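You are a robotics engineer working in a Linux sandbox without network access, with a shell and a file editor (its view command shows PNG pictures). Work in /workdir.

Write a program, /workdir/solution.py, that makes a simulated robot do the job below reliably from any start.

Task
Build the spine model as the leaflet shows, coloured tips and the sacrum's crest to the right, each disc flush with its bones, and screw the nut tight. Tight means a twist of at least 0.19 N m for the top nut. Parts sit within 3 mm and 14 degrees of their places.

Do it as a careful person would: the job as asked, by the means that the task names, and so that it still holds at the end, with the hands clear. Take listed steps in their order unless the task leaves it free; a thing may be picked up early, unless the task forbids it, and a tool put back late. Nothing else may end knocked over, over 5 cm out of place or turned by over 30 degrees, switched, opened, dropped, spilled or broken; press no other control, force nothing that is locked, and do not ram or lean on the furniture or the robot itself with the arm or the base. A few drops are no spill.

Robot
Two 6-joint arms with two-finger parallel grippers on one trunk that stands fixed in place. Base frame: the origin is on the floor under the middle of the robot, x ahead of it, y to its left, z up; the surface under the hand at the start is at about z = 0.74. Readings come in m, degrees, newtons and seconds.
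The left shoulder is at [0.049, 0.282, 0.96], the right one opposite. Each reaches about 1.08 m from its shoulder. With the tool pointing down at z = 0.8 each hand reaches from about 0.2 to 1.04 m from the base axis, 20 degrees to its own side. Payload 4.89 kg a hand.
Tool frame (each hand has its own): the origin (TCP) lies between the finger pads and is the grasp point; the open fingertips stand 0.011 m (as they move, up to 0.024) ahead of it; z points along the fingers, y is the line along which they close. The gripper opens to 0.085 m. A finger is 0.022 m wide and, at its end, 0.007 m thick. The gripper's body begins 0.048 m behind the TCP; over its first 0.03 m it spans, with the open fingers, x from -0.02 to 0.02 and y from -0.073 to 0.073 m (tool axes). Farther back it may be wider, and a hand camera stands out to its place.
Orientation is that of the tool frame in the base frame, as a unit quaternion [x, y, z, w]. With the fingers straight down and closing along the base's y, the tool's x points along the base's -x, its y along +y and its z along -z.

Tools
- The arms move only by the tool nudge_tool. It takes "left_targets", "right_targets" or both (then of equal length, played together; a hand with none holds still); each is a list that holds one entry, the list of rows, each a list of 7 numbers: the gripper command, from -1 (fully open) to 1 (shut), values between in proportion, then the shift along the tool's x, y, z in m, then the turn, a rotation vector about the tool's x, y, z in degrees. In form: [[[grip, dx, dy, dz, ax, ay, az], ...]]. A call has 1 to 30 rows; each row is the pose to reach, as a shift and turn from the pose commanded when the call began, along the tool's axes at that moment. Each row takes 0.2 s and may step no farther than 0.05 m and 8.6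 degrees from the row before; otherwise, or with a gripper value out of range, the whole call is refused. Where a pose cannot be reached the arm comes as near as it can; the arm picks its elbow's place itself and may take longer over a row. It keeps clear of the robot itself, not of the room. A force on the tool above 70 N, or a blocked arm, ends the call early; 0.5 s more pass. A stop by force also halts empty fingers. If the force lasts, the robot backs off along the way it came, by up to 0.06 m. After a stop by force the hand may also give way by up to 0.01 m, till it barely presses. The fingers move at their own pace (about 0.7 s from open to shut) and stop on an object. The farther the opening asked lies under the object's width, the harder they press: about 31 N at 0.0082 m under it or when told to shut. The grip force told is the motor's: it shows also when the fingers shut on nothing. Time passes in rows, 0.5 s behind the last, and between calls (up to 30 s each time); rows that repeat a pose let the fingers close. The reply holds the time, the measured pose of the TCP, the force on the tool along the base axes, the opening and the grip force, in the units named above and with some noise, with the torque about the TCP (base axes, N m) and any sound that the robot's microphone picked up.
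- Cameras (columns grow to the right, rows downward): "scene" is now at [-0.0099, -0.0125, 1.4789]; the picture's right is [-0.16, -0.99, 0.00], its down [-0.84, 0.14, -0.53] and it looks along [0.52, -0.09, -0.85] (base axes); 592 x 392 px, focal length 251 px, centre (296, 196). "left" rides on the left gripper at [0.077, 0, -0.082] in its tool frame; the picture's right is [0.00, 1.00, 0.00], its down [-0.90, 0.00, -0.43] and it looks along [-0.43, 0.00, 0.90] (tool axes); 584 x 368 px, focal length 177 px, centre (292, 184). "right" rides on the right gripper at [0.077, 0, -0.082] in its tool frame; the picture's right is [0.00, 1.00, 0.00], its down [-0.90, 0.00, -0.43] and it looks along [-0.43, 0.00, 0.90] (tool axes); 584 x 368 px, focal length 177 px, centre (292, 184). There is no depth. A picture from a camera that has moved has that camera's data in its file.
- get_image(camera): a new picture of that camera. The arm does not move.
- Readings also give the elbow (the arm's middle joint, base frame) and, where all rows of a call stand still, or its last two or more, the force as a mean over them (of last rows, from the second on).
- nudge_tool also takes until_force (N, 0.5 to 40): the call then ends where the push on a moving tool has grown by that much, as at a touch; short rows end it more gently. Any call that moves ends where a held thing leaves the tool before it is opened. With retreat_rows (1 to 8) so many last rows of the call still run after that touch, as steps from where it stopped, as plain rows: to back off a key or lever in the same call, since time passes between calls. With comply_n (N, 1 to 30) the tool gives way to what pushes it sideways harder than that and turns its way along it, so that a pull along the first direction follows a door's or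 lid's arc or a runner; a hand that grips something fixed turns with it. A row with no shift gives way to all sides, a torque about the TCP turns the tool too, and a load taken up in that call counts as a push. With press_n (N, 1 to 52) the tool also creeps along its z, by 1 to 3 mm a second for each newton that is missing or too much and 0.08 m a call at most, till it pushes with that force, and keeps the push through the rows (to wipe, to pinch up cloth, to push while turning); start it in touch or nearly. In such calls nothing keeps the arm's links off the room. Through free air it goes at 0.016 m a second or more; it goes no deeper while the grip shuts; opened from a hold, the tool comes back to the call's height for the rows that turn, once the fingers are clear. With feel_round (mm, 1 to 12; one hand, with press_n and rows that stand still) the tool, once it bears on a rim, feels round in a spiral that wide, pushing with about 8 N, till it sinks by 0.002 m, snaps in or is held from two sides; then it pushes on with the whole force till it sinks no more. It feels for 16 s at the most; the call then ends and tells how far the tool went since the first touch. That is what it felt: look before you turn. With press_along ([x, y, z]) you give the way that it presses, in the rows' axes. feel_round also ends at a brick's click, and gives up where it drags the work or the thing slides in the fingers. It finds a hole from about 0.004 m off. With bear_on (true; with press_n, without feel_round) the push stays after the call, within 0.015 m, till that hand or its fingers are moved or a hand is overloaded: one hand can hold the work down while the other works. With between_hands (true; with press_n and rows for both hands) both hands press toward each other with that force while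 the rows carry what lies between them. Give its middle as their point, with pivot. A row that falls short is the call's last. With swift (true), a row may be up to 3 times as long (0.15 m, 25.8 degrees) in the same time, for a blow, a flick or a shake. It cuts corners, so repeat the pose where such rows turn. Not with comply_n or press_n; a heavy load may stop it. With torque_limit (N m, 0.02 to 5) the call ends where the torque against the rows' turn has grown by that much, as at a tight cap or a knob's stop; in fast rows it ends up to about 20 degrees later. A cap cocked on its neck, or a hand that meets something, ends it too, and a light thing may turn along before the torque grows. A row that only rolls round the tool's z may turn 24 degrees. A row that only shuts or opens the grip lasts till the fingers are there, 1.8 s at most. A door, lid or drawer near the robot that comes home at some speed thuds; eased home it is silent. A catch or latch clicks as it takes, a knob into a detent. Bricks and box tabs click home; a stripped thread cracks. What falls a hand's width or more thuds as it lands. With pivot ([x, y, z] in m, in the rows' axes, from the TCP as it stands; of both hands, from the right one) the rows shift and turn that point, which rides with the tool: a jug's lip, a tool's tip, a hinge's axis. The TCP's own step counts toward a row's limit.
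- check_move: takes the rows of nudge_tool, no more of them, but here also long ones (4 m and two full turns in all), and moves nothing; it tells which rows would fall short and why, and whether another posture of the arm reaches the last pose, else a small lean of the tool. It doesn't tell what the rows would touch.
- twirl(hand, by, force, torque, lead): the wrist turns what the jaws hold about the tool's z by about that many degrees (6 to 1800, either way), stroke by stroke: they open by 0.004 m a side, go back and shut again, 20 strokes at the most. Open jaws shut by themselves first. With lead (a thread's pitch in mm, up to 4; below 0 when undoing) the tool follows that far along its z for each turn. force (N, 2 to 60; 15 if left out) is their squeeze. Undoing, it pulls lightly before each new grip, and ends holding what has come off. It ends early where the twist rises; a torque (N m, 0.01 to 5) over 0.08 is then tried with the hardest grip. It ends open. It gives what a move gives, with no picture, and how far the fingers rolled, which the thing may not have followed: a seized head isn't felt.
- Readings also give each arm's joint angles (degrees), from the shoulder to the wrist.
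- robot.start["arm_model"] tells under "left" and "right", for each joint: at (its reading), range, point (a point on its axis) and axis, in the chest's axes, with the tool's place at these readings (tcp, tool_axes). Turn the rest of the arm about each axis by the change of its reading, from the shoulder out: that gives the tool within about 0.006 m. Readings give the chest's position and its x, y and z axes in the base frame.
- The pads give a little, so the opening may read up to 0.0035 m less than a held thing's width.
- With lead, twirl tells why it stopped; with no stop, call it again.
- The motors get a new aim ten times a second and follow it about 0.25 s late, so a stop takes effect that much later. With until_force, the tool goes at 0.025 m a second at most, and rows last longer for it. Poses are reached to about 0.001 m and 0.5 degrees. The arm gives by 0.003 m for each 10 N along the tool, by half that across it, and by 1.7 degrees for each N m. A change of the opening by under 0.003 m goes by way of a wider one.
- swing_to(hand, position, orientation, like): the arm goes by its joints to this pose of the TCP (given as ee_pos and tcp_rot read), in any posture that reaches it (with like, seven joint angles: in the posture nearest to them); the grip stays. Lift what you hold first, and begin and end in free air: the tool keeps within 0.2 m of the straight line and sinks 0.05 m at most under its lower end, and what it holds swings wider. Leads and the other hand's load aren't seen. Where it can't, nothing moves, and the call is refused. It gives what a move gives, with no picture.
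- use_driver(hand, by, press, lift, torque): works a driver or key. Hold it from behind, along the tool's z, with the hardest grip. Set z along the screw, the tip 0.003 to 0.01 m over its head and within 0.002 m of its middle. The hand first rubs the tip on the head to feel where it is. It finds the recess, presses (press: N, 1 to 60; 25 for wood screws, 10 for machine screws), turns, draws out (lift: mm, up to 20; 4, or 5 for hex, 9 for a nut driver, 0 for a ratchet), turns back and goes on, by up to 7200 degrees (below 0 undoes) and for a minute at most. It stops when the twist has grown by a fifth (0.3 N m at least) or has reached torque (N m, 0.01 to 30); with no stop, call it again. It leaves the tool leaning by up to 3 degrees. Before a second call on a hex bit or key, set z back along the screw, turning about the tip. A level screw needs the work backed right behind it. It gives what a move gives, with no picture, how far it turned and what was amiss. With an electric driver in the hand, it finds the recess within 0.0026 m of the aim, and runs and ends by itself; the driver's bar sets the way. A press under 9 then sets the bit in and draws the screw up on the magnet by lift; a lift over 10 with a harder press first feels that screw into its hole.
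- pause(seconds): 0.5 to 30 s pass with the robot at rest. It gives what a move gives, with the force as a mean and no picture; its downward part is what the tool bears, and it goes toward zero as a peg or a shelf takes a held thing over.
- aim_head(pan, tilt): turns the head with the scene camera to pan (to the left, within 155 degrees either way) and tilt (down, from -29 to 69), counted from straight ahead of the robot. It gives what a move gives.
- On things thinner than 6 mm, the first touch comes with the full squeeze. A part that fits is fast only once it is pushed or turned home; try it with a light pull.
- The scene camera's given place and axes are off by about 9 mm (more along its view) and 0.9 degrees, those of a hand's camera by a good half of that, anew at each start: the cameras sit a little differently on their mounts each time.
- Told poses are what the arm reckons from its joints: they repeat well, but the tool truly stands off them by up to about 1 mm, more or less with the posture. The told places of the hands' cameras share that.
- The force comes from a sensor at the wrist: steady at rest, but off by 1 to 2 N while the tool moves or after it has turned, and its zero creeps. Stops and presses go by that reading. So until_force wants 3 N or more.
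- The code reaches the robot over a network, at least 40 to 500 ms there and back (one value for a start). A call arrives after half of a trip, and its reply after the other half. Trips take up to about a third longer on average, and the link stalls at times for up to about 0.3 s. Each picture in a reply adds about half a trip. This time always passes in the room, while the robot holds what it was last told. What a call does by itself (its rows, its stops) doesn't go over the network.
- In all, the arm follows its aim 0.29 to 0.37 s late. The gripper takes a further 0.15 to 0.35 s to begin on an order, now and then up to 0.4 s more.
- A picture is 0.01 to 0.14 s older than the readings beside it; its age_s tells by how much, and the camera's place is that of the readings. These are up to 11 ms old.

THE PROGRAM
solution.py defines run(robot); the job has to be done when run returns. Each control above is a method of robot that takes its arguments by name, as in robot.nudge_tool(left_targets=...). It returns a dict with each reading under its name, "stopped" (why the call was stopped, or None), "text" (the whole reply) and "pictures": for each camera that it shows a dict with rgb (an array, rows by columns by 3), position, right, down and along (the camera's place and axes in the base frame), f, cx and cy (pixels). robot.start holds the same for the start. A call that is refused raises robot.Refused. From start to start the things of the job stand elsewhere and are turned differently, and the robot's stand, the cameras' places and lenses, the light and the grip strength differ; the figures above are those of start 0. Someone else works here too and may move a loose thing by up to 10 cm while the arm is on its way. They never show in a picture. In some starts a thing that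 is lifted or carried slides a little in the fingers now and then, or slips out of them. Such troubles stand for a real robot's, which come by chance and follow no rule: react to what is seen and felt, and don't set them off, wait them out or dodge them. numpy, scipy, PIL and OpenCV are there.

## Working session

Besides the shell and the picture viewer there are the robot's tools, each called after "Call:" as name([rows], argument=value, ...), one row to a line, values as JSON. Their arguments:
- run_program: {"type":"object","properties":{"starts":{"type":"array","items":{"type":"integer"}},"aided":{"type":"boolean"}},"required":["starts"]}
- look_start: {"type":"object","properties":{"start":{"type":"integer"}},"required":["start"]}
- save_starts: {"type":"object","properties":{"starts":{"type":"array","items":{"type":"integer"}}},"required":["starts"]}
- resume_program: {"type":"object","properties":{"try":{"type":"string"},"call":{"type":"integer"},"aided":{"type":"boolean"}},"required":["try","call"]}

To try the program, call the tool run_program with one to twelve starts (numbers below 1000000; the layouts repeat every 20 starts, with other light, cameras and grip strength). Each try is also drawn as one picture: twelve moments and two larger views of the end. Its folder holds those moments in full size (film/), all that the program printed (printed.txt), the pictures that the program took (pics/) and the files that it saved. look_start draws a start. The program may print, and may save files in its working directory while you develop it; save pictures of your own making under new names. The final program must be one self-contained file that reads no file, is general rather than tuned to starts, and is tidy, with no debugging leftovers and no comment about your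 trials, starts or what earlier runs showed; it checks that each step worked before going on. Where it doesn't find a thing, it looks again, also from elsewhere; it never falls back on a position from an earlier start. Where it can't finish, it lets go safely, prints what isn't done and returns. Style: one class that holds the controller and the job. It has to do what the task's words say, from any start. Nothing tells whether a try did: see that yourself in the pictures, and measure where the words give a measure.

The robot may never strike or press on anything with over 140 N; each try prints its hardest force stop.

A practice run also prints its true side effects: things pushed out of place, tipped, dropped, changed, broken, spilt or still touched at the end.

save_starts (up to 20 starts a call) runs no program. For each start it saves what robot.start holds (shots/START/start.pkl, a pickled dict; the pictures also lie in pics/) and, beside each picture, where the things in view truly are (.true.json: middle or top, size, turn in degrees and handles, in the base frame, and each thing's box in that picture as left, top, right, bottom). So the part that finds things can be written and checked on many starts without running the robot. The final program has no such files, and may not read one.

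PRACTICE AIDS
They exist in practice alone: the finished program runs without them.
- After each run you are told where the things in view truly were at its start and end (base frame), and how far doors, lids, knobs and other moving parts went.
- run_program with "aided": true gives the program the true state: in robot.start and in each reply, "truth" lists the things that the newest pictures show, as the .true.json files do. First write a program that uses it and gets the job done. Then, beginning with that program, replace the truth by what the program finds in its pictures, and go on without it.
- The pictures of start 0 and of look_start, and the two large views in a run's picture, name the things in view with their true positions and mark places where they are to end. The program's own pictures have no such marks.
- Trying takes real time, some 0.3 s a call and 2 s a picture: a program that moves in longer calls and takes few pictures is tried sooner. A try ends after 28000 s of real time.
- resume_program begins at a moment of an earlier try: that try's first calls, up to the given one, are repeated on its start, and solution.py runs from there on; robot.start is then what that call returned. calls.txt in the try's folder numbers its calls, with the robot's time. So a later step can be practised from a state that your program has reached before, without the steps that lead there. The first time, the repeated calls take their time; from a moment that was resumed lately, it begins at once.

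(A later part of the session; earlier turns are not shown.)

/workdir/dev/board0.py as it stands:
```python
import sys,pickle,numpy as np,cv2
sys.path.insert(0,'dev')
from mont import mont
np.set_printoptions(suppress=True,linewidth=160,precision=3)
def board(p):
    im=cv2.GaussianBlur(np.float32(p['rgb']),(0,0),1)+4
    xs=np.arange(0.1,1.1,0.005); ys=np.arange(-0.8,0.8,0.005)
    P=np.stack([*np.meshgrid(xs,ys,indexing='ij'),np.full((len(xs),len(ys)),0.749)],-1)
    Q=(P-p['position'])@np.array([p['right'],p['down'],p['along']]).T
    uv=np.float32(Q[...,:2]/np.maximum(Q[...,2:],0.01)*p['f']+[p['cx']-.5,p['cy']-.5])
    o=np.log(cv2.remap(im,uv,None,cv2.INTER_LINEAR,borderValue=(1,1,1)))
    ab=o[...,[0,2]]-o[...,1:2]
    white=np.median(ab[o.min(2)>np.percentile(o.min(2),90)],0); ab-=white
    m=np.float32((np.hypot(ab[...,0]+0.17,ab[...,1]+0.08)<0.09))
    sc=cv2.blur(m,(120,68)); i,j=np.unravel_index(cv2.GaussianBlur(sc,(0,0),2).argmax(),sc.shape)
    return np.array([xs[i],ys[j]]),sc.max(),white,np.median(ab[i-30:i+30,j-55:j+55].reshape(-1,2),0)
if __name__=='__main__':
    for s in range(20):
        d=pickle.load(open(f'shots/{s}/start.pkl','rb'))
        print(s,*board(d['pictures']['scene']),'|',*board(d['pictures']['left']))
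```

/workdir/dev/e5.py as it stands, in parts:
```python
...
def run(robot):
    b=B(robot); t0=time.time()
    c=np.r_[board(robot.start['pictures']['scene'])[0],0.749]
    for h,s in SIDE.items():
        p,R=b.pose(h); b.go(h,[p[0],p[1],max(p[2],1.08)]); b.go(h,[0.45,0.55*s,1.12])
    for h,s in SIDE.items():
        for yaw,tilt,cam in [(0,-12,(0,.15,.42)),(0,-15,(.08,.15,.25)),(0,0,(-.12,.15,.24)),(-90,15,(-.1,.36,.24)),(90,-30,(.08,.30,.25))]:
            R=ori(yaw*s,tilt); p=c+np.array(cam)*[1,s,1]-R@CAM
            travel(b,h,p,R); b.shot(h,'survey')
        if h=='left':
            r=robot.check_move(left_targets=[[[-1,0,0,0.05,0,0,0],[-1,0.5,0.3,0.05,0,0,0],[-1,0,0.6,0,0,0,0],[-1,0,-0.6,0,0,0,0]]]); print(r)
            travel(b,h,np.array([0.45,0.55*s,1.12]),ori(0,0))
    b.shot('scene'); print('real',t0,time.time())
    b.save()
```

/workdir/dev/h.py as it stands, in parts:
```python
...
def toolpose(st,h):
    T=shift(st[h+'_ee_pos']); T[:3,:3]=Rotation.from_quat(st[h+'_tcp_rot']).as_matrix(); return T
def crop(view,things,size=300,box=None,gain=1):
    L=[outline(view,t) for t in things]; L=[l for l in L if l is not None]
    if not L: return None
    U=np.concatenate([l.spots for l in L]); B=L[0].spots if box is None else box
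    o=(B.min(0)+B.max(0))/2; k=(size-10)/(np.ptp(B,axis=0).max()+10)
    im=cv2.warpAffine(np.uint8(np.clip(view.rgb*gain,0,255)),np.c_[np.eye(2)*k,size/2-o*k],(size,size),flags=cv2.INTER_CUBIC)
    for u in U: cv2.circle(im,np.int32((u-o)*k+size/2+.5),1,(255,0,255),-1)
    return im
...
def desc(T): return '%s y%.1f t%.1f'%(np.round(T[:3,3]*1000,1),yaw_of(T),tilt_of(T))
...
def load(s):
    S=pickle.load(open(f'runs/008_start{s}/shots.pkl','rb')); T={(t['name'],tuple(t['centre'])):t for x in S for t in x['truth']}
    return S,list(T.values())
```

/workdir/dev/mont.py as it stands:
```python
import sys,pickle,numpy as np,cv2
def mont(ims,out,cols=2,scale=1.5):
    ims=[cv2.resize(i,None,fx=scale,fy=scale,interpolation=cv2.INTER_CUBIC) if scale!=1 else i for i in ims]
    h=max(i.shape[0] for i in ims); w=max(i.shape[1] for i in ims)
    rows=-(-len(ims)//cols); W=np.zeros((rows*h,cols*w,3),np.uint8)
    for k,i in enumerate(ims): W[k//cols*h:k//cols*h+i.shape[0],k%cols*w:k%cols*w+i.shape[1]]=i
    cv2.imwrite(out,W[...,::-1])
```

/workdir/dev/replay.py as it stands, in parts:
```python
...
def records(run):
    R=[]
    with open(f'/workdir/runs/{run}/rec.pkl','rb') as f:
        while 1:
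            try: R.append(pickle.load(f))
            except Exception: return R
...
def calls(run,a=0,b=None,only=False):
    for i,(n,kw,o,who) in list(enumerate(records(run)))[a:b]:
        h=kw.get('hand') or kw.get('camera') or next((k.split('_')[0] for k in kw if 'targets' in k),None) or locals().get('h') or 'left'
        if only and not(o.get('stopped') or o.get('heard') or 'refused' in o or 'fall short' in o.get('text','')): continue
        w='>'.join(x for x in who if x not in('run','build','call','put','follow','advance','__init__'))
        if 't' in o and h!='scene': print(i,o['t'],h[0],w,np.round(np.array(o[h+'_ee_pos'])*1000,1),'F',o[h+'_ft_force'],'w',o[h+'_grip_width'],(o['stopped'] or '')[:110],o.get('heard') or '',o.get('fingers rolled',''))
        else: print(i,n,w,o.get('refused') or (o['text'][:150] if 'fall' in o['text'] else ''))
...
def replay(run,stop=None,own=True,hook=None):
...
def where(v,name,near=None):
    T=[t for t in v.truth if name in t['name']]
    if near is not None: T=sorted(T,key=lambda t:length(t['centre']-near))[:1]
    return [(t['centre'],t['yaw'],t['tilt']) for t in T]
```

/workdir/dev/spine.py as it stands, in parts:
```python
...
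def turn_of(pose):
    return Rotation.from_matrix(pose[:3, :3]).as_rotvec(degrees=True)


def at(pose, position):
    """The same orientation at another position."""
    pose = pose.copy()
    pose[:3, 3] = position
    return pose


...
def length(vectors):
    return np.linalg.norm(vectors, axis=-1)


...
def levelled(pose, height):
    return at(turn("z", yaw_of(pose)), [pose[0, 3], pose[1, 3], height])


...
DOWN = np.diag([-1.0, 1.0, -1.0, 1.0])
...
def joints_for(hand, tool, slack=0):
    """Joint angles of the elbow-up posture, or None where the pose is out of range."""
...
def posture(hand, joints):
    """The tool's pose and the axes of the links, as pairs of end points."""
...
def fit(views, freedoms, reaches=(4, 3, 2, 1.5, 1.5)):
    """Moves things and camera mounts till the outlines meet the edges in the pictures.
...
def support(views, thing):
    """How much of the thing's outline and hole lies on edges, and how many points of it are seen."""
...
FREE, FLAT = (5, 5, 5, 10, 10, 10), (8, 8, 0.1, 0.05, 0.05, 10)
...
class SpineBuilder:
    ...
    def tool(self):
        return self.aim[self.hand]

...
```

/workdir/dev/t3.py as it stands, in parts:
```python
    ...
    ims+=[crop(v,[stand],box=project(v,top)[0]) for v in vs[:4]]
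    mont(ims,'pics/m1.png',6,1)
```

Call:
run_program(starts=[0,9,3], aided=true)

```text
start 0: the program ran to its end; ended at 434 s after 266 calls; force stops 0; side effects: sp sacrum on the floor; picture: runs/010_start0/film.png
truly, at the start (base frame, m): model sacrum middle [0.587, -0.004, 0.779], turned -90.0 degrees; spinal disc middle [0.371, -0.045, 0.754], turned -163.0 degrees; red-tipped vertebra middle [0.351, -0.328, 0.764], turned -170.0 degrees; spinal disc middle [0.558, -0.206, 0.754], turned -123.0 degrees; orange-tipped vertebra middle [0.491, 0.149, 0.764], turned 104.0 degrees; spinal disc middle [0.434, -0.197, 0.754], turned 50.0 degrees; yellow-tipped vertebra middle [0.6, -0.308, 0.764], turned -90.0 degrees; spinal disc middle [0.457, 0.058, 0.754], turned -94.0 degrees; green-tipped vertebra middle [0.339, 0.141, 0.764], turned 75.0 degrees; spinal disc middle [0.621, 0.216, 0.754], turned 139.0 degrees; blue-tipped vertebra middle [0.49, -0.314, 0.764], turned -90.0 degrees; top nut middle [0.583, -0.116, 0.756], turned -169.0 degrees; idler gear middle [0.595, -0.46, 0.75], turned -90.0 degrees; drive gear middle [0.6, -0.55, 0.761], turned -90.0 degrees; machine leaflet middle [0.769, -0.66, 0.873], turned -90.0 degrees; kneading disc middle [0.488, -0.475, 0.751], turned -90.0 degrees
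truly, at the end (base frame, m): model sacrum middle [0.236, -0.359, 0.03], turned 145.0 degrees; spinal disc middle [0.371, -0.045, 0.754], turned -163.0 degrees; red-tipped vertebra middle [0.351, -0.328, 0.764], turned -170.0 degrees; spinal disc middle [0.558, -0.206, 0.754], turned -123.0 degrees; orange-tipped vertebra middle [0.491, 0.149, 0.764], turned 104.0 degrees; spinal disc middle [0.434, -0.197, 0.754], turned 50.0 degrees; yellow-tipped vertebra middle [0.6, -0.308, 0.764], turned -90.0 degrees; spinal disc middle [0.457, 0.058, 0.754], turned -94.0 degrees; green-tipped vertebra middle [0.339, 0.141, 0.764], turned 75.0 degrees; spinal disc middle [0.621, 0.216, 0.754], turned 139.0 degrees; blue-tipped vertebra middle [0.49, -0.314, 0.764], turned -90.0 degrees; top nut middle [0.583, -0.116, 0.756], turned -169.0 degrees; massage knob middle [0.341, -0.57, 0.753], turned 90.0 degrees; massage knob middle [0.341, -0.63, 0.753], turned 90.0 degrees; machine housing middle [0.461, -0.66, 0.765], turned -90.0 degrees; massage knob middle [0.341, -0.69, 0.753], turned 90.0 degrees
sacrum left lean 47
Trying again: the arm fell short.
Not done, as the sacrum is nowhere to be seen. Still to fit: sacrum, teal disc, red vertebra, red disc, orange vertebra, teal disc, yellow vertebra, teal disc, green vertebra, teal disc, blue vertebra, top nut.

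start 9: the program ran to its end; ended at 341 s after 261 calls; force stops 0; side effects: sp sacrum on the floor; picture: runs/010_start9/film.png
truly, at the start (base frame, m): model sacrum middle [0.612, 0.014, 0.779], turned 100.0 degrees; spinal disc middle [0.349, -0.048, 0.754], turned 48.0 degrees; red-tipped vertebra middle [0.362, -0.38, 0.764], turned 102.0 degrees; spinal disc middle [0.484, -0.265, 0.754], turned 151.0 degrees; orange-tipped vertebra middle [0.497, 0.177, 0.764], turned 25.0 degrees; spinal disc middle [0.415, -0.26, 0.754], turned -80.0 degrees; yellow-tipped vertebra middle [0.6, -0.358, 0.764], turned -90.0 degrees; spinal disc middle [0.465, 0.0, 0.754], turned -60.0 degrees; green-tipped vertebra middle [0.345, 0.17, 0.767], turned -117.0 degrees; spinal disc middle [0.597, 0.19, 0.75], turned -73.0 degrees; blue-tipped vertebra middle [0.49, -0.364, 0.764], turned -90.0 degrees; top nut middle [0.584, -0.211, 0.756], turned 46.0 degrees; idler gear middle [0.595, -0.51, 0.75], turned -90.0 degrees; spine leaflet middle [0.804, -0.161, 0.873], turned -93.0 degrees; rod stand middle [0.465, -0.125, 0.884], turned -90.0 degrees; kneading disc middle [0.488, -0.525, 0.751], turned -90.0 degrees
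truly, at the end (base frame, m): spinal disc middle [0.349, -0.048, 0.754], turned 48.0 degrees; red-tipped vertebra middle [0.362, -0.38, 0.764], turned 102.0 degrees; spinal disc middle [0.484, -0.265, 0.754], turned 151.0 degrees; orange-tipped vertebra middle [0.497, 0.177, 0.764], turned 25.0 degrees; spinal disc middle [0.415, -0.26, 0.754], turned -80.0 degrees; yellow-tipped vertebra middle [0.6, -0.358, 0.764], turned -90.0 degrees; spinal disc middle [0.465, 0.0, 0.754], turned -60.0 degrees; green-tipped vertebra middle [0.345, 0.17, 0.767], turned -117.0 degrees; spinal disc middle [0.597, 0.19, 0.75], turned -73.0 degrees; blue-tipped vertebra middle [0.49, -0.364, 0.764], turned -90.0 degrees; top nut middle [0.584, -0.211, 0.756], turned 46.0 degrees; massage knob middle [0.341, -0.62, 0.753], turned 90.0 degrees; massage knob middle [0.341, -0.68, 0.753], turned 90.0 degrees; kneading disc middle [0.37, -0.525, 0.751], turned -90.0 degrees; machine housing middle [0.461, -0.71, 0.765], turned -90.0 degrees; massage knob middle [0.341, -0.74, 0.753], turned 90.0 degrees
sacrum left lean 47
Trying again: the arm fell short.
Not done, as the sacrum is nowhere to be seen. Still to fit: sacrum, teal disc, red vertebra, red disc, orange vertebra, teal disc, yellow vertebra, teal disc, green vertebra, teal disc, blue vertebra, top nut.

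start 3: the program ran to its end; ended at 699 s after 501 calls; force stops 0; side effects: none; picture: runs/010_start3/film.png
truly, at the start (base frame, m): model sacrum middle [0.604, 0.082, 0.779], turned -136.0 degrees; spinal disc middle [0.386, 0.125, 0.754], turned -107.0 degrees; red-tipped vertebra middle [0.342, -0.308, 0.764], turned 65.0 degrees; spinal disc middle [0.515, -0.16, 0.754], turned -100.0 degrees; orange-tipped vertebra middle [0.477, 0.251, 0.764], turned -85.0 degrees; spinal disc middle [0.412, -0.139, 0.754], turned 81.0 degrees; yellow-tipped vertebra middle [0.609, -0.266, 0.764], turned -24.0 degrees; spinal disc middle [0.465, 0.1, 0.754], turned -60.0 degrees; green-tipped vertebra middle [0.343, 0.245, 0.764], turned 25.0 degrees; spinal disc middle [0.663, 0.256, 0.751], turned -45.0 degrees; blue-tipped vertebra middle [0.49, -0.264, 0.764], turned -90.0 degrees; top nut middle [0.63, -0.106, 0.756], turned -163.0 degrees; idler gear middle [0.595, -0.41, 0.75], turned -90.0 degrees; kneading disc middle [0.488, -0.425, 0.751], turned -90.0 degrees; drive gear middle [0.6, -0.5, 0.761], turned -90.0 degrees; spine leaflet middle [0.817, -0.064, 0.873], turned -80.0 degrees
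truly, at the end (base frame, m): model sacrum middle [0.547, 0.057, 0.779], turned -7.0 degrees; spinal disc middle [0.386, 0.125, 0.754], turned -107.0 degrees; red-tipped vertebra middle [0.342, -0.308, 0.764], turned 65.0 degrees; spinal disc middle [0.515, -0.16, 0.754], turned -100.0 degrees; orange-tipped vertebra middle [0.477, 0.251, 0.764], turned -85.0 degrees; spinal disc middle [0.412, -0.139, 0.754], turned 81.0 degrees; yellow-tipped vertebra middle [0.608, -0.266, 0.764], turned -24.0 degrees; spinal disc middle [0.465, 0.1, 0.754], turned -60.0 degrees; green-tipped vertebra middle [0.343, 0.246, 0.764], turned 25.0 degrees; spinal disc middle [0.663, 0.256, 0.751], turned -45.0 degrees; blue-tipped vertebra middle [0.49, -0.264, 0.764], turned -90.0 degrees; top nut middle [0.63, -0.106, 0.756], turned -163.0 degrees; massage knob middle [0.341, -0.58, 0.753], turned 90.0 degrees; massage knob middle [0.341, -0.64, 0.753], turned 90.0 degrees; machine housing middle [0.461, -0.61, 0.765], turned -90.0 degrees; massage knob middle [0.341, -0.52, 0.753], turned 90.0 degrees
sacrum left lean 48
 stand [464.1 -14.2] -90.0 load [ 0.2 -2.   0.4] [-0.   0.4  0.8] 0.0479
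0:266 0.8:265 -0.8:266 
 stand [464.  -14.3] -89.9 load [-0.8  0.1 -0.2] [0.  0.4 0.1] 0.0479
0.8:266 -0.8:264 
 stand [463.9 -14.4] -89.9 load [0.  0.  0.3] [ 0.1  0.5 -0.1] 0.0479
3:265 -3:266 
 stand [463.8 -14.1] -89.8 load [-0.5 -0.4 -0. ] [-0.1  0.4  0. ] 0.0479
 stand [463.8 -14.5] -89.8 load [-0.5  0.4 -0. ] [-0.1  0.4 -0. ] 0.0479
 stand [463.7 -14.1] -89.9 load [-0.3 -0.3  0. ] [0.1 0.3 0.1] 0.0479
 stand [464.1 -14.1] -90.0 load [-0.2  0.3  0.3] [ 0.1  0.4 -0. ] 0.0479
Trying again: the sacrum does not go on the rod.
sacrum left lean 48
 stand [464.  -14.3] -90.0 load [ 0.8 -0.5 -1.1] [ 0.4 -0.2 -0.3] 0.0497
0:250 0.8:267 -0.8:267 
 stand [464.  -14.2] -90.1 load [-0.2  1.2  0.2] [0.3 0.4 0.1] 0.0479
0.8:266 -0.8:265 
 stand [463.9 -14.2] -90.0 load [-0.2 -0.3 -0.1] [ 0.1  0.4 -0.1] 0.0479
3:267 -3:265 
 stand [463.8 -14.4] -90.0 load [-0.3 -0.2 -0.2] [0.1 0.4 0.1] 0.0479
 stand [463.8 -13.9] -90.0 load [-0.2  0.3  0.5] [0.5 0.2 0.5] 0.0479
 stand [464.  -14.1] -90.0 load [-0.5  0.2 -0.1] [0.4 0.2 0. ] 0.0479
 stand [464. -14.] -90.2 load [-0.2  0.  -0.1] [0.3 0.2 0.5] 0.0479
Trying again: the sacrum does not go on the rod.
Trying again: the sacrum has left the fingers.
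Not done, as the sacrum is nowhere to be seen. Still to fit: sacrum, teal disc, red vertebra, red disc, orange vertebra, teal disc, yellow vertebra, teal disc, green vertebra, teal disc, blue vertebra, top nut.
```

```bash
cat /tmp/mock1.log
```

```text
--- 1
Not done, as no hand can get at the orange vertebra. Still to fit: orange vertebra, teal disc, yellow vertebra, teal disc, green vertebra, teal disc, blue vertebra, top nut.
(put) Lsac:48/-1 Ltea:48/-1 (put) Rred:51/-1 Rred:48/-1 | sim 334 cpu 25 pics 51 calls 172
--- 2
Not done, as no hand can get at the teal disc. Still to fit: teal disc, blue vertebra, top nut.
(put) Lsac:48/-1 Ltea:48/-1 (put) Lred:48/-1 Lred:48/-1 Lora:48/-1 Ltea:48/5 Ryel:0/41 Rtea:48/-1 Rgre:1/6 | sim 601 cpu 34 pics 86 calls 305
--- 3
Not done, as no hand can get at the teal disc. Still to fit: teal disc, blue vertebra, top nut.
Lsac:48/-1 Ltea:48/-1 (put) Rred:49/-1 Rred:48/-1 (put) Lora:49/-1 Ltea:48/-1 Ryel:0/42 Rtea:48/-1 Rgre:0/6 | sim 619 cpu 41 pics 86 calls 309
--- 4
The spine model is built and its nut is tight.
Lsac:48/-1 Ltea:48/-1 Lred:48/-1 Lred:48/-1 Lora:48/-1 Ltea:48/-1 Ryel:1/42 Rtea:0/27 Lgre:49/-1 Ltea:26/0 Lblu:48/-1 (put) Ltop:0/-1 | sim 803 cpu 41 pics 102 calls 360
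--- 5
The spine model is built and its nut is tight.
Lsac:48/-0 Ltea:48/-1 (put) Lred:48/-1 Rred:48/-1 Rora:51/-1 Rtea:48/5 Ryel:48/-1 Rtea:25/15 Rgre:25/-1 Rtea:0/5 Rblu:48/-1 Rtop:0/-1 | sim 782 cpu 48 pics 102 calls 355
--- 6
Not done, as no hand can get at the teal disc. Still to fit: teal disc, blue vertebra, top nut.
(put) Lsac:49/-1 Ltea:48/-1 Lred:48/-1 Rred:48/-1 Lora:48/-1 Ltea:48/5 Ryel:0/42 Rtea:48/5 Rgre:1/6 | sim 568 cpu 33 pics 81 calls 286
Traceback (most recent call last):
  File "/workdir/dev/spine.py", line 780, in rise
    self.glide(shift(UP * (height - self.tool[2, 3])) @ self.tool)
    ~~~~~~~~~~^^^^^^^^^^^^^^^^^^^^^^^^^^^^^^^^^^^^^^^^^^^^^^^^^^^^
  File "/workdir/dev/spine.py", line 771, in glide
    return self.follow([shift(way * share) @ start @ spin(twist * share)
           ~~~~~~~~~~~^^^^^^^^^^^^^^^^^^^^^^^^^^^^^^^^^^^^^^^^^^^^^^^^^^
  File "/workdir/dev/spine.py", line 755, in follow
    self.state = self.robot.nudge_tool(**self.rows(chunk), **guard)
                 ~~~~~~~~~~~~~~~~~~~~~^^^^^^^^^^^^^^^^^^^^^^^^^^^^^
  File "/workdir/dev/mock.py", line 50, in nudge_tool
    prev=r[1:]; s.T[h]=T0@at(spin(r[4:]),r[1:4]); s.t+=.2; assert joints_for(h,s.T[h],5) is not None
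                                                                  ^^^^^^^^^^^^^^^^^^^^^^^^^^^^^^^^^^
AssertionError
--- 7
Not done, as no hand can get at the blue vertebra. Still to fit: blue vertebra, top nut.
Lsac:48/-1 Ltea:48/-1 (put) Rred:51/-1 Rred:48/-1 (put) Lora:49/-1 Ltea:48/-1 Lyel:25/-1 Ltea:48/5 Lgre:48/-1 Ltea:25/-0 | sim 644 cpu 33 pics 93 calls 329
Traceback (most recent call last):
  File "/workdir/dev/spine.py", line 780, in rise
    self.glide(shift(UP * (height - self.tool[2, 3])) @ self.tool)
    ~~~~~~~~~~^^^^^^^^^^^^^^^^^^^^^^^^^^^^^^^^^^^^^^^^^^^^^^^^^^^^
  File "/workdir/dev/spine.py", line 771, in glide
    return self.follow([shift(way * share) @ start @ spin(twist * share)
           ~~~~~~~~~~~^^^^^^^^^^^^^^^^^^^^^^^^^^^^^^^^^^^^^^^^^^^^^^^^^^
  File "/workdir/dev/spine.py", line 755, in follow
    self.state = self.robot.nudge_tool(**self.rows(chunk), **guard)
                 ~~~~~~~~~~~~~~~~~~~~~^^^^^^^^^^^^^^^^^^^^^^^^^^^^^
  File "/workdir/dev/mock.py", line 50, in nudge_tool
    prev=r[1:]; s.T[h]=T0@at(spin(r[4:]),r[1:4]); s.t+=.2; assert joints_for(h,s.T[h],5) is not None
                                                                  ^^^^^^^^^^^^^^^^^^^^^^^^^^^^^^^^^^
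AssertionError
--- 8
The spine model is built and its nut is tight.
Lsac:48/-1 Ltea:48/-1 (put) Rred:51/-1 Rred:48/-1 (put) Lora:48/-1 Ltea:48/5 Ryel:1/42 Rtea:48/5 Rgre:20/-0 Rtea:25/-0 Rblu:1/-0 Rtop:0/-1 | sim 808 cpu 37 pics 107 calls 373
--- 9
Trying again: no clear way for the arm.
The spine model is built and its nut is tight.
(put) Lsac:49/-1 Ltea:48/-1 (put) Rred:48/-1 Rred:48/-1 Rora:48/-1 Rtea:48/5 Ryel:25/-1 Rtea:48/5 Rgre:1/6 Rtea:25/-1 Rblu:25/-1 Rtop:0/-1 | sim 807 cpu 41 pics 107 calls 373
--- 10
The spine model is built and its nut is tight.
(put) Lsac:49/-1 Ltea:48/-1 (put) Rred:52/-1 Rred:48/-1 Rora:25/17 Rtea:48/5 Ryel:25/-1 Rtea:48/5 Rgre:48/-1 Rtea:25/-0 Rblu:25/-1 Rtop:0/-1 | sim 769 cpu 38 pics 107 calls 364
Traceback (most recent call last):
  File "/workdir/dev/spine.py", line 780, in rise
    self.glide(shift(UP * (height - self.tool[2, 3])) @ self.tool)
    ~~~~~~~~~~^^^^^^^^^^^^^^^^^^^^^^^^^^^^^^^^^^^^^^^^^^^^^^^^^^^^
  File "/workdir/dev/spine.py", line 771, in glide
    return self.follow([shift(way * share) @ start @ spin(twist * share)
           ~~~~~~~~~~~^^^^^^^^^^^^^^^^^^^^^^^^^^^^^^^^^^^^^^^^^^^^^^^^^^
  File "/workdir/dev/spine.py", line 755, in follow
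    self.state = self.robot.nudge_tool(**self.rows(chunk), **guard)
                 ~~~~~~~~~~~~~~~~~~~~~^^^^^^^^^^^^^^^^^^^^^^^^^^^^^
  File "/workdir/dev/mock.py", line 50, in nudge_tool
    prev=r[1:]; s.T[h]=T0@at(spin(r[4:]),r[1:4]); s.t+=.2; assert joints_for(h,s.T[h],5) is not None
                                                                  ^^^^^^^^^^^^^^^^^^^^^^^^^^^^^^^^^^
AssertionError
--- 11
Not done, as no hand can get at the teal disc. Still to fit: teal disc, blue vertebra, top nut.
(put) Lsac:49/-1 Ltea:48/-1 Lred:48/-1 Lred:48/-1 Lora:51/-1 Ltea:48/5 Ryel:1/42 Rtea:0/27 Rgre:1/6 | sim 531 cpu 42 pics 81 calls 276
--- 12
The spine model is built and its nut is tight.
Lsac:48/-1 Ltea:48/-1 (put) Rred:48/-1 Rred:48/-1 (put) Rora:49/-1 Rtea:48/5 Ryel:49/-1 Rtea:48/5 Rgre:25/-1 Rtea:25/-0 Rblu:48/-1 (put) Rtop:0/-1 | sim 844 cpu 43 pics 112 calls 391
--- 13
The spine model is built and its nut is tight.
(put) Lsac:49/-1 Ltea:48/-1 Lred:48/-1 Rred:48/-1 (put) Rora:48/-1 Rtea:48/5 Ryel:48/-1 Rtea:25/15 Rgre:0/6 Rtea:0/6 Rblu:0/-0 (put) Rtop:0/-1 | sim 834 cpu 44 pics 112 calls 390
Traceback (most recent call last):
  File "/workdir/dev/spine.py", line 1327, in build
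    self.advance(shape)
    ~~~~~~~~~~~~^^^^^^^
  File "/workdir/dev/spine.py", line 1300, in advance
    self.pick_up(self.plan(shape))
    ~~~~~~~~~~~~^^^^^^^^^^^^^^^^^^
  File "/workdir/dev/spine.py", line 1146, in pick_up
    self.travel(shift(lift) @ pick.tool)
    ~~~~~~~~~~~^^^^^^^^^^^^^^^^^^^^^^^^^
  File "/workdir/dev/spine.py", line 816, in travel
    raise RuntimeError("no clear way for the arm")
RuntimeError: no clear way for the arm

During handling of the above exception, another exception occurred:

Traceback (most recent call last):
  File "/workdir/dev/spine.py", line 780, in rise
    self.glide(shift(UP * (height - self.tool[2, 3])) @ self.tool)
    ~~~~~~~~~~^^^^^^^^^^^^^^^^^^^^^^^^^^^^^^^^^^^^^^^^^^^^^^^^^^^^
  File "/workdir/dev/spine.py", line 771, in glide
    return self.follow([shift(way * share) @ start @ spin(twist * share)
           ~~~~~~~~~~~^^^^^^^^^^^^^^^^^^^^^^^^^^^^^^^^^^^^^^^^^^^^^^^^^^
  File "/workdir/dev/spine.py", line 755, in follow
    self.state = self.robot.nudge_tool(**self.rows(chunk), **guard)
                 ~~~~~~~~~~~~~~~~~~~~~^^^^^^^^^^^^^^^^^^^^^^^^^^^^^
  File "/workdir/dev/mock.py", line 50, in nudge_tool
    prev=r[1:]; s.T[h]=T0@at(spin(r[4:]),r[1:4]); s.t+=.2; assert joints_for(h,s.T[h],5) is not None
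                                                                  ^^^^^^^^^^^^^^^^^^^^^^^^^^^^^^^^^^
AssertionError
--- 14
Trying again: no clear way for the arm.
Lsac:48/-1 Ltea:48/-0 (put) Rred:51/-1 Rred:48/-1 (put) Lora:49/-1 Ltea:48/-0 Ryel:1/42 | sim 517 cpu 29 pics 72 calls 256
--- 15
The spine model is built and its nut is tight.
Lsac:48/-1 Ltea:48/-1 Lred:48/-1 Lred:48/-1 Lora:25/30 Ltea:48/-1 Ryel:0/42 Rtea:48/5 Lgre:0/6 Ltea:48/-1 Lblu:0/-1 (put) Ltop:0/-1 | sim 831 cpu 39 pics 102 calls 368
Traceback (most recent call last):
  File "/workdir/dev/spine.py", line 1327, in build
    self.advance(shape)
    ~~~~~~~~~~~~^^^^^^^
  File "/workdir/dev/spine.py", line 1300, in advance
    self.pick_up(self.plan(shape))
    ~~~~~~~~~~~~^^^^^^^^^^^^^^^^^^
  File "/workdir/dev/spine.py", line 1146, in pick_up
    self.travel(shift(lift) @ pick.tool)
    ~~~~~~~~~~~^^^^^^^^^^^^^^^^^^^^^^^^^
  File "/workdir/dev/spine.py", line 816, in travel
    raise RuntimeError("no clear way for the arm")
RuntimeError: no clear way for the arm

During handling of the above exception, another exception occurred:

Traceback (most recent call last):
  File "/workdir/dev/spine.py", line 780, in rise
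    self.glide(shift(UP * (height - self.tool[2, 3])) @ self.tool)
    ~~~~~~~~~~^^^^^^^^^^^^^^^^^^^^^^^^^^^^^^^^^^^^^^^^^^^^^^^^^^^^
  File "/workdir/dev/spine.py", line 771, in glide
    return self.follow([shift(way * share) @ start @ spin(twist * share)
           ~~~~~~~~~~~^^^^^^^^^^^^^^^^^^^^^^^^^^^^^^^^^^^^^^^^^^^^^^^^^^
  File "/workdir/dev/spine.py", line 755, in follow
    self.state = self.robot.nudge_tool(**self.rows(chunk), **guard)
                 ~~~~~~~~~~~~~~~~~~~~~^^^^^^^^^^^^^^^^^^^^^^^^^^^^^
  File "/workdir/dev/mock.py", line 50, in nudge_tool
    prev=r[1:]; s.T[h]=T0@at(spin(r[4:]),r[1:4]); s.t+=.2; assert joints_for(h,s.T[h],5) is not None
                                                                  ^^^^^^^^^^^^^^^^^^^^^^^^^^^^^^^^^^
AssertionError
--- 16
Trying again: no clear way for the arm.
(put) Lsac:48/-0 Ltea:48/-1 Lred:48/-1 Lred:48/-1 Lora:25/17 Ltea:48/5 Ryel:0/42 | sim 475 cpu 29 pics 67 calls 235
Traceback (most recent call last):
  File "/workdir/dev/spine.py", line 1327, in build
    self.advance(shape)
    ~~~~~~~~~~~~^^^^^^^
  File "/workdir/dev/spine.py", line 1300, in advance
    self.pick_up(self.plan(shape))
    ~~~~~~~~~~~~^^^^^^^^^^^^^^^^^^
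  File "/workdir/dev/spine.py", line 1146, in pick_up
    self.travel(shift(lift) @ pick.tool)
    ~~~~~~~~~~~^^^^^^^^^^^^^^^^^^^^^^^^^
  File "/workdir/dev/spine.py", line 816, in travel
    raise RuntimeError("no clear way for the arm")
RuntimeError: no clear way for the arm

During handling of the above exception, another exception occurred:

Traceback (most recent call last):
  File "/workdir/dev/spine.py", line 780, in rise
    self.glide(shift(UP * (height - self.tool[2, 3])) @ self.tool)
    ~~~~~~~~~~^^^^^^^^^^^^^^^^^^^^^^^^^^^^^^^^^^^^^^^^^^^^^^^^^^^^
  File "/workdir/dev/spine.py", line 771, in glide
    return self.follow([shift(way * share) @ start @ spin(twist * share)
           ~~~~~~~~~~~^^^^^^^^^^^^^^^^^^^^^^^^^^^^^^^^^^^^^^^^^^^^^^^^^^
  File "/workdir/dev/spine.py", line 755, in follow
    self.state = self.robot.nudge_tool(**self.rows(chunk), **guard)
                 ~~~~~~~~~~~~~~~~~~~~~^^^^^^^^^^^^^^^^^^^^^^^^^^^^^
  File "/workdir/dev/mock.py", line 50, in nudge_tool
    prev=r[1:]; s.T[h]=T0@at(spin(r[4:]),r[1:4]); s.t+=.2; assert joints_for(h,s.T[h],5) is not None
                                                                  ^^^^^^^^^^^^^^^^^^^^^^^^^^^^^^^^^^
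AssertionError
--- 17
Trying again: no clear way for the arm.
Lsac:48/-1 Ltea:48/-1 Lred:48/-1 Lred:48/-1 Lora:25/17 Ltea:48/5 Ryel:1/42 | sim 439 cpu 27 pics 62 calls 215
--- 18
The spine model is built and its nut is tight.
(put) Lsac:48/-1 Ltea:48/-1 Lred:48/-1 Rred:48/-1 Lora:48/-1 Ltea:48/5 Ryel:0/41 Rtea:48/5 Rgre:1/6 Ltea:48/-1 Rblu:20/-0 (put) Rtop:0/-1 | sim 839 cpu 39 pics 107 calls 383
--- 19
The spine model is built and its nut is tight.
Lsac:48/-1 Ltea:48/-1 (put) Rred:51/-1 Rred:48/-1 Lora:48/-1 Ltea:48/-1 Lyel:48/-1 Ltea:48/-1 Lgre:48/-1 Ltea:48/-1 Rblu:0/-0 (put) Rtop:0/-1 | sim 853 cpu 44 pics 107 calls 386
```

```bash
cd /workdir && python dev/replay.py 010_start0 | head -8; python - <<'E'
import sys; sys.path.insert(0,'/workdir/dev')
from replay import *
for r in('010_start0','010_start9'):
    R=records(r); i=[k for k,x in enumerate(R) if 'make_safe' in x[3]][0]
    calls(r,i-5,i+9); print(R[i-1][2]['text'][:900])
E
```

```text
109 check_move make_safe>put_down>travel>reaches left hand would fall short: row 1, 2 (row 1: the arm would meet the other arm; short by 0.036 m and 0.0 degrees; another posture of the arm reaches th
110 197.7 l make_safe>set_grip [ 384.2 -144.7 1084.5] F [1.9, 6.0, 7.2] w 0.0624  thud, thud 
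104 185.5 l thread>line_up>line_up>travel [ 419.    38.9 1082.4] F [2.2, 5.7, 5.3] w 0.0504   
105 187.9 l thread>line_up>line_up>travel [ 386.    47.2 1086. ] F [1.5, 5.5, 5.5] w 0.0504   
106 189.3 l thread>line_up>line_up>look>rest [ 386.    47.3 1086. ] F [1.2, 5.6, 5.5] w 0.0504   
107 get_image thread>line_up>line_up>look 
108 192.5 l thread>line_up>line_up>glide [ 384.2 -144.8 1084.5] F [1.7, 6.2, 5.9] w 0.0504   
109 check_move make_safe>put_down>travel>reaches left hand would fall short: row 1, 2 (row 1: the arm would meet the other arm; short by 0.036 m and 0.0 degrees; another posture of the arm reaches th
110 197.7 l make_safe>set_grip [ 384.2 -144.7 1084.5] F [1.9, 6.0, 7.2] w 0.0624  thud, thud 
111 198.9 l make_safe>rise>glide [ 383.9 -144.9 1085.5] F [2.1, 5.7, 7.1] w 0.0624   
112 check_move find>look_round>look_from>travel>reaches 
113 204.4 l find>look_round>look_from>travel [ 505.    21.6 1072.1] F [1.6, 4.2, 3.9] w 0.0852   
114 207.1 l find>look_round>look_from>travel [ 543.1   74.8 1067.9] F [0.6, 2.3, 2.1] w 0.0852   
115 208.4 l find>look_round>look_from>look>rest [ 543.    74.7 1067.9] F [0.5, 2.6, 2.4] w 0.0852   
116 get_image find>look_round>look_from>look 
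117 check_move find>look_round>look_from>travel>reaches 
t: 192.5
left_ee_pos: [0.3842, -0.1448, 1.0845]
left_tcp_rot: [0.915, -0.007, 0.403, -0.001]
left_ft_force: [1.7, 6.2, 5.9]
left_moment: [-0.41, 0.73, -0.77]
left_grip_width: 0.0504
left_finger_force: 30.2
left_joint angles: [62.2, 16.7, 0.0, 98.1, 142.0, 130.7, -128.8]
left_elbow: [0.111, 0.308, 1.3671]
left hand out of reach, approached as far as the arm can: row 8 (row 8: the arm would meet the other arm; short by 0.003 m and 0.0 degrees)
right_ee_pos: [0.3804, -0.6006, 1.1203]
right_tcp_rot: [0.0, 1.0, 0.0, 0.0]
right_ft_force: [-0.3, 0.4, -0.7]
right_moment: [-0.06, -0.03, 0.0]
right_grip_width: 0.0852
right_finger_force: 0.1
right_joint angles: [-50.8, -20.6, 0.0, 109.9, 89.3, 90.0, -50.8]
right_elbow: [-0.0291, -0.3001, 1.358]
left joints allow a turn about the tool's z of: [40.0, -300.0]
chest position: [-0.0001, -0.0002, 0.9601]
chest axes: [[1.0, 0.0, 0.0], [0.0, 1.0, 0.0001], 
99 139.8 l thread>line_up>line_up>travel [ 423.1  -19.1 1119.9] F [-1.0, -5.7, -9.1] w 0.05   
100 142.6 l thread>line_up>line_up>travel [ 384.9   -2.7 1085.7] F [-1.4, -5.6, -8.5] w 0.05   
101 143.7 l thread>line_up>line_up>look>rest [ 385.    -2.8 1085.6] F [-1.3, -5.8, -8.7] w 0.05   
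102 get_image thread>line_up>line_up>look 
103 145.8 l thread>line_up>line_up>glide [ 384.1 -145.6 1084.8] F [-1.3, -4.9, -8.7] w 0.05   
104 check_move make_safe>put_down>travel>reaches left hand would fall short: row 1, 2, 3, 4, 5, 6, 7, 8, 9, 10, 11, 12, 13, 14, 15, 16, 17, 18 (row 1: the arm would meet the other arm; short by 0.035
105 151.7 l make_safe>set_grip [ 384.2 -145.3 1084.8] F [-1.2, -5.2, -7.9] w 0.0621  thud, thud 
106 152.7 l make_safe>rise>glide [ 384.1 -145.2 1085.5] F [-1.2, -5.3, -7.3] w 0.0621   
107 check_move find>look_round>look_from>travel>reaches 
108 157.6 l find>look_round>look_from>travel [ 505.8  -16.7 1072.6] F [-0.8, -4.2, -5.3] w 0.0853   
109 159.9 l find>look_round>look_from>travel [ 544.1   24.3 1068.8] F [-0.6, -2.7, -3.6] w 0.0853   
110 161.0 l find>look_round>look_from>look>rest [ 544.1   24.2 1068.9] F [-0.7, -2.5, -3.5] w 0.0853   
111 get_image find>look_round>look_from>look 
112 check_move find>look_round>look_from>travel>reaches 
t: 145.8
left_ee_pos: [0.3841, -0.1456, 1.0848]
left_tcp_rot: [0.915, -0.002, 0.403, 0.0]
left_ft_force: [-1.3, -4.9, -8.7]
left_moment: [0.63, -1.1, 0.52]
left_grip_width: 0.05
left_finger_force: 21.1
left_joint angles: [62.3, 16.8, 0.0, 97.9, 141.7, 130.7, -128.1]
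left_elbow: [0.111, 0.308, 1.367]
left hand out of reach, approached as far as the arm can: row 6 (row 6: the arm would meet the other arm; short by 0.005 m and 0.0 degrees)
right_ee_pos: [0.3797, -0.5998, 1.1201]
right_tcp_rot: [0.002, 1.0, 0.001, -0.001]
right_ft_force: [-1.0, 0.2, -0.5]
right_moment: [-0.02, -0.14, -0.01]
right_grip_width: 0.0853
right_finger_force: 0.1
right_joint angles: [-50.7, -20.6, 0.0, 109.9, 89.1, 90.0, -50.5]
right_elbow: [-0.029, -0.3, 1.3579]
left joints allow a turn about the tool's z of: [40.0, -300.0]
chest position: [-0.0, 0.0, 0.9599]
chest axes: [[1.0, 0.0, 0.0], [0.0, 1.0, 0.0], [0.0, 0.0
```

```bash
cd /workdir && python - <<'E'
import sys; sys.path.insert(0,'/workdir/dev')
from replay import *
r='010_start3'
R=records(r); I=[k for k,x in enumerate(R) if 'set_grip' in x[3] and 'pick_up' in x[3]]; print(I)
calls(r,I[0]-2,I[0]+26)
i=[k for k,x in enumerate(R) if 'make_safe' in x[3] and 'make_safe' not in R[k-1][3]]; print(i)
calls(r,I[-1]-2,I[-1]+10)
E
```

```text
[68, 206, 343]
66 92.9 l pick_up>glide [599.5  86.9 840.3] F [5.5, -4.8, 0.1] w 0.0703   
67 95.7 l pick_up>glide [599.5  86.3 795.7] F [-0.3, -0.1, 0.3] w 0.0703   
68 98.1 l pick_up>set_grip [599.5  86.4 795.7] F [0.0, 0.0, 0.4] w 0.05   
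69 99.3 l pick_up>glide [599.4  86.2 809.7] F [0.0, 0.1, -1.7] w 0.05   
70 100.7 l pick_up>glide [599.7  86.1 865. ] F [-0.1, 0.1, -1.1] w 0.05   
71 101.9 l look>rest [599.8  86.1 865.1] F [-0.1, 0.0, -1.6] w 0.05   
72 get_image look 
73 check_move thread>line_up>line_up>travel>reaches 
74 107.2 l thread>line_up>line_up>travel [517.8  90.3 949.2] F [-5.7, 4.0, -3.2] w 0.0483   
75 112.0 l thread>line_up>line_up>travel [ 462.9   93.3 1004.9] F [-9.3, 6.9, -3.1] w 0.0479   
76 116.8 l thread>line_up>line_up>travel [ 408.8   95.8 1061.3] F [-11.4, 9.1, -0.5] w 0.0479   
77 119.6 l thread>line_up>line_up>travel [ 384.2   97.1 1086.4] F [-11.0, 8.9, 0.5] w 0.0479   
78 120.8 l thread>line_up>line_up>look>rest [ 384.3   97.1 1086.5] F [-10.3, 8.7, 0.1] w 0.0479   
79 get_image thread>line_up>line_up>look 
80 123.6 l thread>line_up>line_up>glide [ 384.  -123.9 1084.6] F [-11.1, 9.1, 0.7] w 0.0479   
81 124.8 l thread>line_up>line_up>look>rest [ 384.2 -123.7 1084.3] F [-11.3, 8.6, 0.6] w 0.0479   
82 get_image thread>line_up>line_up>look 
83 127.2 l thread>line_up>line_up>glide [ 458.3  -21.9 1084.9] F [-10.7, 8.6, 0.3] w 0.0479   
84 128.2 l thread>line_up>line_up>glide [ 458.5  -21.9 1073.6] F [-11.5, 8.8, 0.5] w 0.0479   
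85 129.4 l thread>line_up>line_up>look>rest [ 458.7  -21.9 1073.3] F [-11.0, 9.0, 0.6] w 0.0479   
86 get_image thread>line_up>line_up>look 
87 130.7 l thread>poke>glide [ 459.   -22.  1071.8] F [-11.1, 9.0, 0.5] w 0.0479   
88 133.6 l thread>poke>glide [ 459.6  -22.  1063.9] F [0.5, 0.3, 0.7] w 0.0479 stopped in row 11 (left hand): the force on the tool changed by as much as was asked; the commanded pose now l  
89 134.8 l thread>poke>glide [ 458.6  -21.8 1071. ] F [0.1, 0.3, -1.5] w 0.0479   
90 135.8 l thread>poke>glide [ 458.6  -21.8 1071.1] F [0.3, 0.2, -1.6] w 0.0479   
91 138.8 l thread>poke>glide [ 458.6  -22.7 1063.1] F [-0.1, -1.6, 0.0] w 0.0479 stopped in row 11 (left hand): the force on the tool changed by as much as was asked; the commanded pose now l  
92 140.0 l thread>poke>glide [ 460.   -20.8 1072.1] F [0.0, 0.4, -0.9] w 0.0479   
93 141.1 l thread>poke>glide [ 458.1  -20.7 1071.6] F [0.4, 0.1, -1.0] w 0.0479   
[182, 319, 346, 498]
341 491.0 l pick_up>glide [616.4  13.9 843.7] F [-0.1, 2.2, -1.4] w 0.07   
342 493.6 l pick_up>glide [616.9  13.9 803. ] F [0.1, -0.2, 0.4] w 0.07   
343 495.9 l pick_up>set_grip [616.9  13.6 803.8] F [0.1, 0.1, 2.7] w 0.0479   
344 498.7 l pick_up>glide [616.7  13.9 820.5] F [-0.4, 0.0, 3.8] w 0.0381   
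345 501.2 l pick_up>glide [616.6  14.3 873.3] F [-0.4, 0.3, 0.1] w 0.0 stopped in row 3 (left hand): the held thing left the tool; the commanded pose is now the measured one  
346 502.6 l make_safe>set_grip [616.6  14.3 873.3] F [0.0, -0.1, 0.5] w 0.0301   
347 505.2 l make_safe>rise>glide [ 616.1   14.6 1089.8] F [0.1, 0.0, -0.2] w 0.0301   
348 check_move find>look_round>look_from>travel>reaches 
349 508.0 l find>look_round>look_from>travel [ 542.5  124.3 1072.9] F [-3.0, 0.5, 0.3] w 0.0851   
350 509.1 l find>look_round>look_from>look>rest [ 542.5  124.1 1072.9] F [-3.0, 0.4, -0.2] w 0.0851   
351 get_image find>look_round>look_from>look 
352 check_move find>look_round>look_from>travel>reaches 
```

```bash
cd /workdir && cat > /tmp/b.py <<'E'
import sys; sys.path.insert(0,'/workdir/dev')
from replay import *
r='010_start3'
calls(r,204,210); calls(r,323,334)
R=records(r); print(R[343][2]['text'][:330]); print(R[344][2]['text'][:530]); print(np.array(R[344][1]['left_targets'])[0])
import io,contextlib
with contextlib.redirect_stdout(io.StringIO()): m,b,S=replay(r,352)
ims=[]
for i,v in S.items():
    if i in(72,79,210) and v.load:
        t=v.load
        for k in range(3): fit([v],[(t,FREE)])
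        print(i,desc(v.tool@t.pose),turn_of(levelled(v.tool@t.pose,0).T@v.tool@t.pose),support([v],t),where(v,'sacrum')); ims.append(crop(v,[t]))
    if 325<i<345: print(i,where(v,'sacrum'),[desc(t.pose) for t in v.loose if t.shape.name=='sacrum']); ims.append(np.uint8(v.rgb.clip(0,255))[68:,142:442])
mont(ims,'pics/m1.png',4,1)
E
OMP_NUM_THREADS=1 python /tmp/b.py
```

```text
204 291.2 l pick_up>glide [615.5  24.5 840.2] F [-0.1, 0.3, 0.3] w 0.07   
205 294.0 l pick_up>glide [614.5  24.5 795.1] F [0.2, -0.7, 0.2] w 0.07   
206 296.3 l pick_up>set_grip [614.5  24.6 795.1] F [0.1, -0.4, -0.2] w 0.05   
207 297.5 l pick_up>glide [614.4  24.7 809.8] F [-0.1, -0.5, -2.4] w 0.05   
208 298.9 l pick_up>glide [616.1  24.3 865.4] F [-0.2, -0.9, -1.9] w 0.05   
209 300.1 l look>rest [616.1  24.3 865.2] F [-0.1, -0.8, -2.0] w 0.05   
323 469.7 l make_safe>put_down>look>rest [620.1  21.6 869.1] F [9.2, -7.9, -1.1] w 0.0479   
324 get_image make_safe>put_down>look 
325 471.2 l make_safe>put_down>glide [618.2  23.1 823.5] F [9.5, -7.7, -1.0] w 0.0479   
326 473.4 l make_safe>put_down>glide [618.1  22.7 798.3] F [-0.1, 0.2, -1.1] w 0.0479   
327 475.0 l make_safe>put_down>let_go>set_grip [618.1  22.7 798.3] F [-0.1, 0.1, 0.2] w 0.07   
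328 476.5 l make_safe>put_down>glide [619.6  21.8 868.7] F [0.0, 0.3, -0.4] w 0.07   
329 477.6 l make_safe>put_down>look>rest [619.6  21.8 868.6] F [-0.3, 0.2, -0.1] w 0.07   
330 get_image make_safe>put_down>look 
331 479.5 l make_safe>set_grip [619.6  21.8 868.7] F [0.1, 0.0, 0.0] w 0.0819   
332 482.1 l make_safe>rise>glide [ 619.5   21.6 1090.3] F [0.0, 0.3, -0.7] w 0.0819   
333 check_move pick_up>travel>reaches 
t: 495.9
left_ee_pos: [0.6169, 0.0136, 0.8038]
left_tcp_rot: [-0.512, 0.859, 0.0, 0.0]
left_ft_force: [0.1, 0.1, 2.7]
left_mean force: [-0.15, -0.17, 1.75]
left_moment: [0.0, 0.05, 0.0]
left_grip_width: 0.0479
left_finger_force: 40.4
left_joint angles: [24.9, 39.2, 0.0, 89.1, 128.3, 90.0, 86.5]
left_elbow: [0.301, 0.3, 1.289]
ri
t: 498.7
left_ee_pos: [0.6167, 0.0139, 0.8205]
left_tcp_rot: [-0.512, 0.859, 0.0, 0.0]
left_ft_force: [-0.4, 0.0, 3.8]
left_moment: [0.07, 0.05, -0.03]
left_grip_width: 0.0381
left_finger_force: 37.8
left_joint angles: [24.9, 37.9, 0.0, 88.6, 126.4, 90.0, 86.5]
left_elbow: [0.2941, 0.304, 1.2949]
right_ee_pos: [0.3795, -0.6001, 1.1198]
right_tcp_rot: [0.0, 1.0, 0.001, 0.0]
right_ft_force: [0.3, 0.0, 0.2]
right_moment: [-0.02, 0.04, 0.0]
right_grip_width: 0.0851
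right_finger_force: 0.1
right_joint angles: [-50.8, -20.7, 0.0, 
[[ 1.     0.     0.    -0.007 -0.    -0.     0.   ]
 [ 1.     0.     0.    -0.015 -0.    -0.     0.   ]]
72 [610.6  85.3 816.4] y-135.6 t1.7 [ 1.08  -1.292  0.   ] (np.float64(0.7971048300489716), 264) [([0.605, 0.082, 0.849], -135.0, 0)]
79 [ 388.9  108.8 1039.9] y-89.1 t4.5 [-0.304  4.464  0.   ] (np.float64(0.8661633642206682), 239) [([0.389, 0.099, 1.071], -89.0, 5)]
```

View /workdir/pics/m1.png

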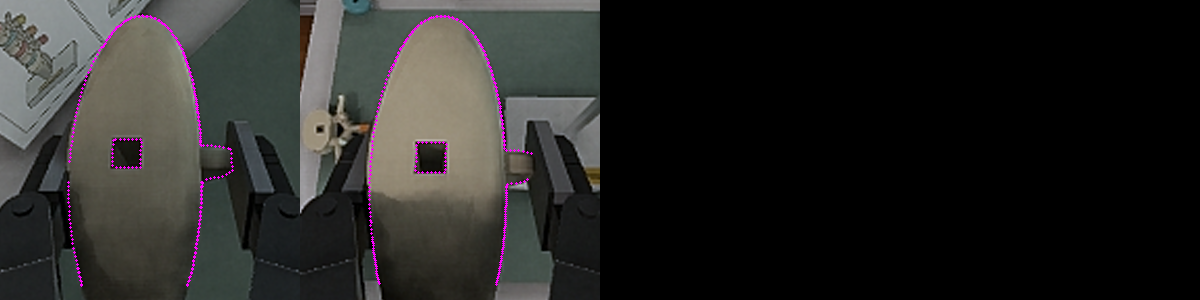

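```bash
cd /workdir && cat > /tmp/b.py <<'E'
import sys; sys.path.insert(0,'/workdir/dev')
from replay import *
import re,collections
def dist(jl,jr):
    A=posture('left',jl)[1]; B=posture('right',jr)[1]
    a=np.linspace(A[:,0],A[:,1],30,axis=1); b=np.linspace(B[:,0],B[:,1],30,axis=1)
    return length(a[:,None,:,None]-b[None,:,None]).min((2,3)),A,B
R=records('010_start0'); o=R[108][2]
jl=np.delete(o['left_joint angles'],2); jr=np.delete(o['right_joint angles'],2)
print(jr,joints_for('right',toolpose(o,'right')),posture('right',jr)[0][:3,3])
jr=joints_for('right',toolpose(o,'right'))
D,A,B=dist(jl,jr); print(D); print(A.reshape(-1,6)); print(B.reshape(-1,6))
for p in([.38,-.6,1.12],[.5,-.65,1.12],[.55,-.6,1.15],[.45,-.75,1.12],[.3,-.85,1.12]):
    j=joints_for('right',at(DOWN,p)); print(p,j,dist(jl,j)[0].min())
C=collections.Counter()
for r in('009_start9','010_start0','010_start9','010_start3'):
    for i,(n,kw,o,who) in enumerate(records(r)):
        m=re.search(r'row \d+: ([^;]*);',o.get('text',''))
        if m: C[(m.group(1),who[-5])]+=1
print(C)
E
OMP_NUM_THREADS=1 python /tmp/b.py; python - <<'E'
import sys; sys.path.insert(0,'/workdir/dev')
from h import *
mont([pickle.load(open(f'/workdir/shots/{s}/start.pkl','rb'))['pictures']['left']['rgb'] for s in (0,3,9,12,15,18)],'/workdir/pics/m1.png',3,.8)
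E
```

```text
[-50.8 -20.6 109.9  89.3  90.  -50.8] [-50.775 -20.589 109.939  89.35   90.    -50.775] [ 0.38  -0.601  1.121]
[[0.471 0.553 0.835 0.811 0.932]
 [0.31  0.464 0.545 0.526 0.611]
 [0.2   0.347 0.508 0.486 0.583]
 [0.15  0.308 0.411 0.389 0.49 ]
 [0.136 0.289 0.411 0.389 0.479]]
[[-0.062  0.356  0.96  -0.005  0.248  1.367]
 [ 0.117  0.312  1.367  0.283 -0.003  1.203]
 [ 0.305  0.009  1.203  0.164 -0.065  1.203]
 [ 0.154 -0.046  1.191  0.206 -0.144  1.248]
 [ 0.187 -0.144  1.265  0.265 -0.144  1.194]]
[[ 0.167 -0.333  0.96   0.072 -0.217  1.358]
 [-0.035 -0.304  1.358  0.213 -0.608  1.362]
 [ 0.194 -0.624  1.362  0.317 -0.523  1.362]
 [ 0.301 -0.504  1.362  0.38  -0.601  1.362]
 [ 0.38  -0.601  1.387  0.38  -0.601  1.282]]
[0.38, -0.6, 1.12] [-50.764 -20.689 110.045  89.356  90.    -50.764] 0.1364234939093938
[0.5, -0.65, 1.12] [-43.255  -1.79   95.123  93.333  90.    -43.255] 0.17363619088410162
[0.55, -0.6, 1.15] [-35.045   1.697  87.252  88.95   90.    -35.045] 0.17320062428670882
[0.45, -0.75, 1.12] [-55.442   0.225  93.138  93.363  90.    -55.442] 0.19924226687069538
[0.3, -0.85, 1.12] [-76.622  -2.358  95.669  93.311  90.    -76.622] 0.23187518029715212
Counter({("the arm would meet the robot's body", 'pick_up'): 48, ('joint 6 at its end (1 is at the shoulder)', 'pick_up'): 48, ('joint 6 at its end (1 is at the shoulder)', 'line_up'): 12, ('the arm would meet the other arm', 'line_up'): 2, ('the arm would meet the other arm', 'put_down'): 2, ('the arm would meet the other arm', 'rise'): 2})
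```

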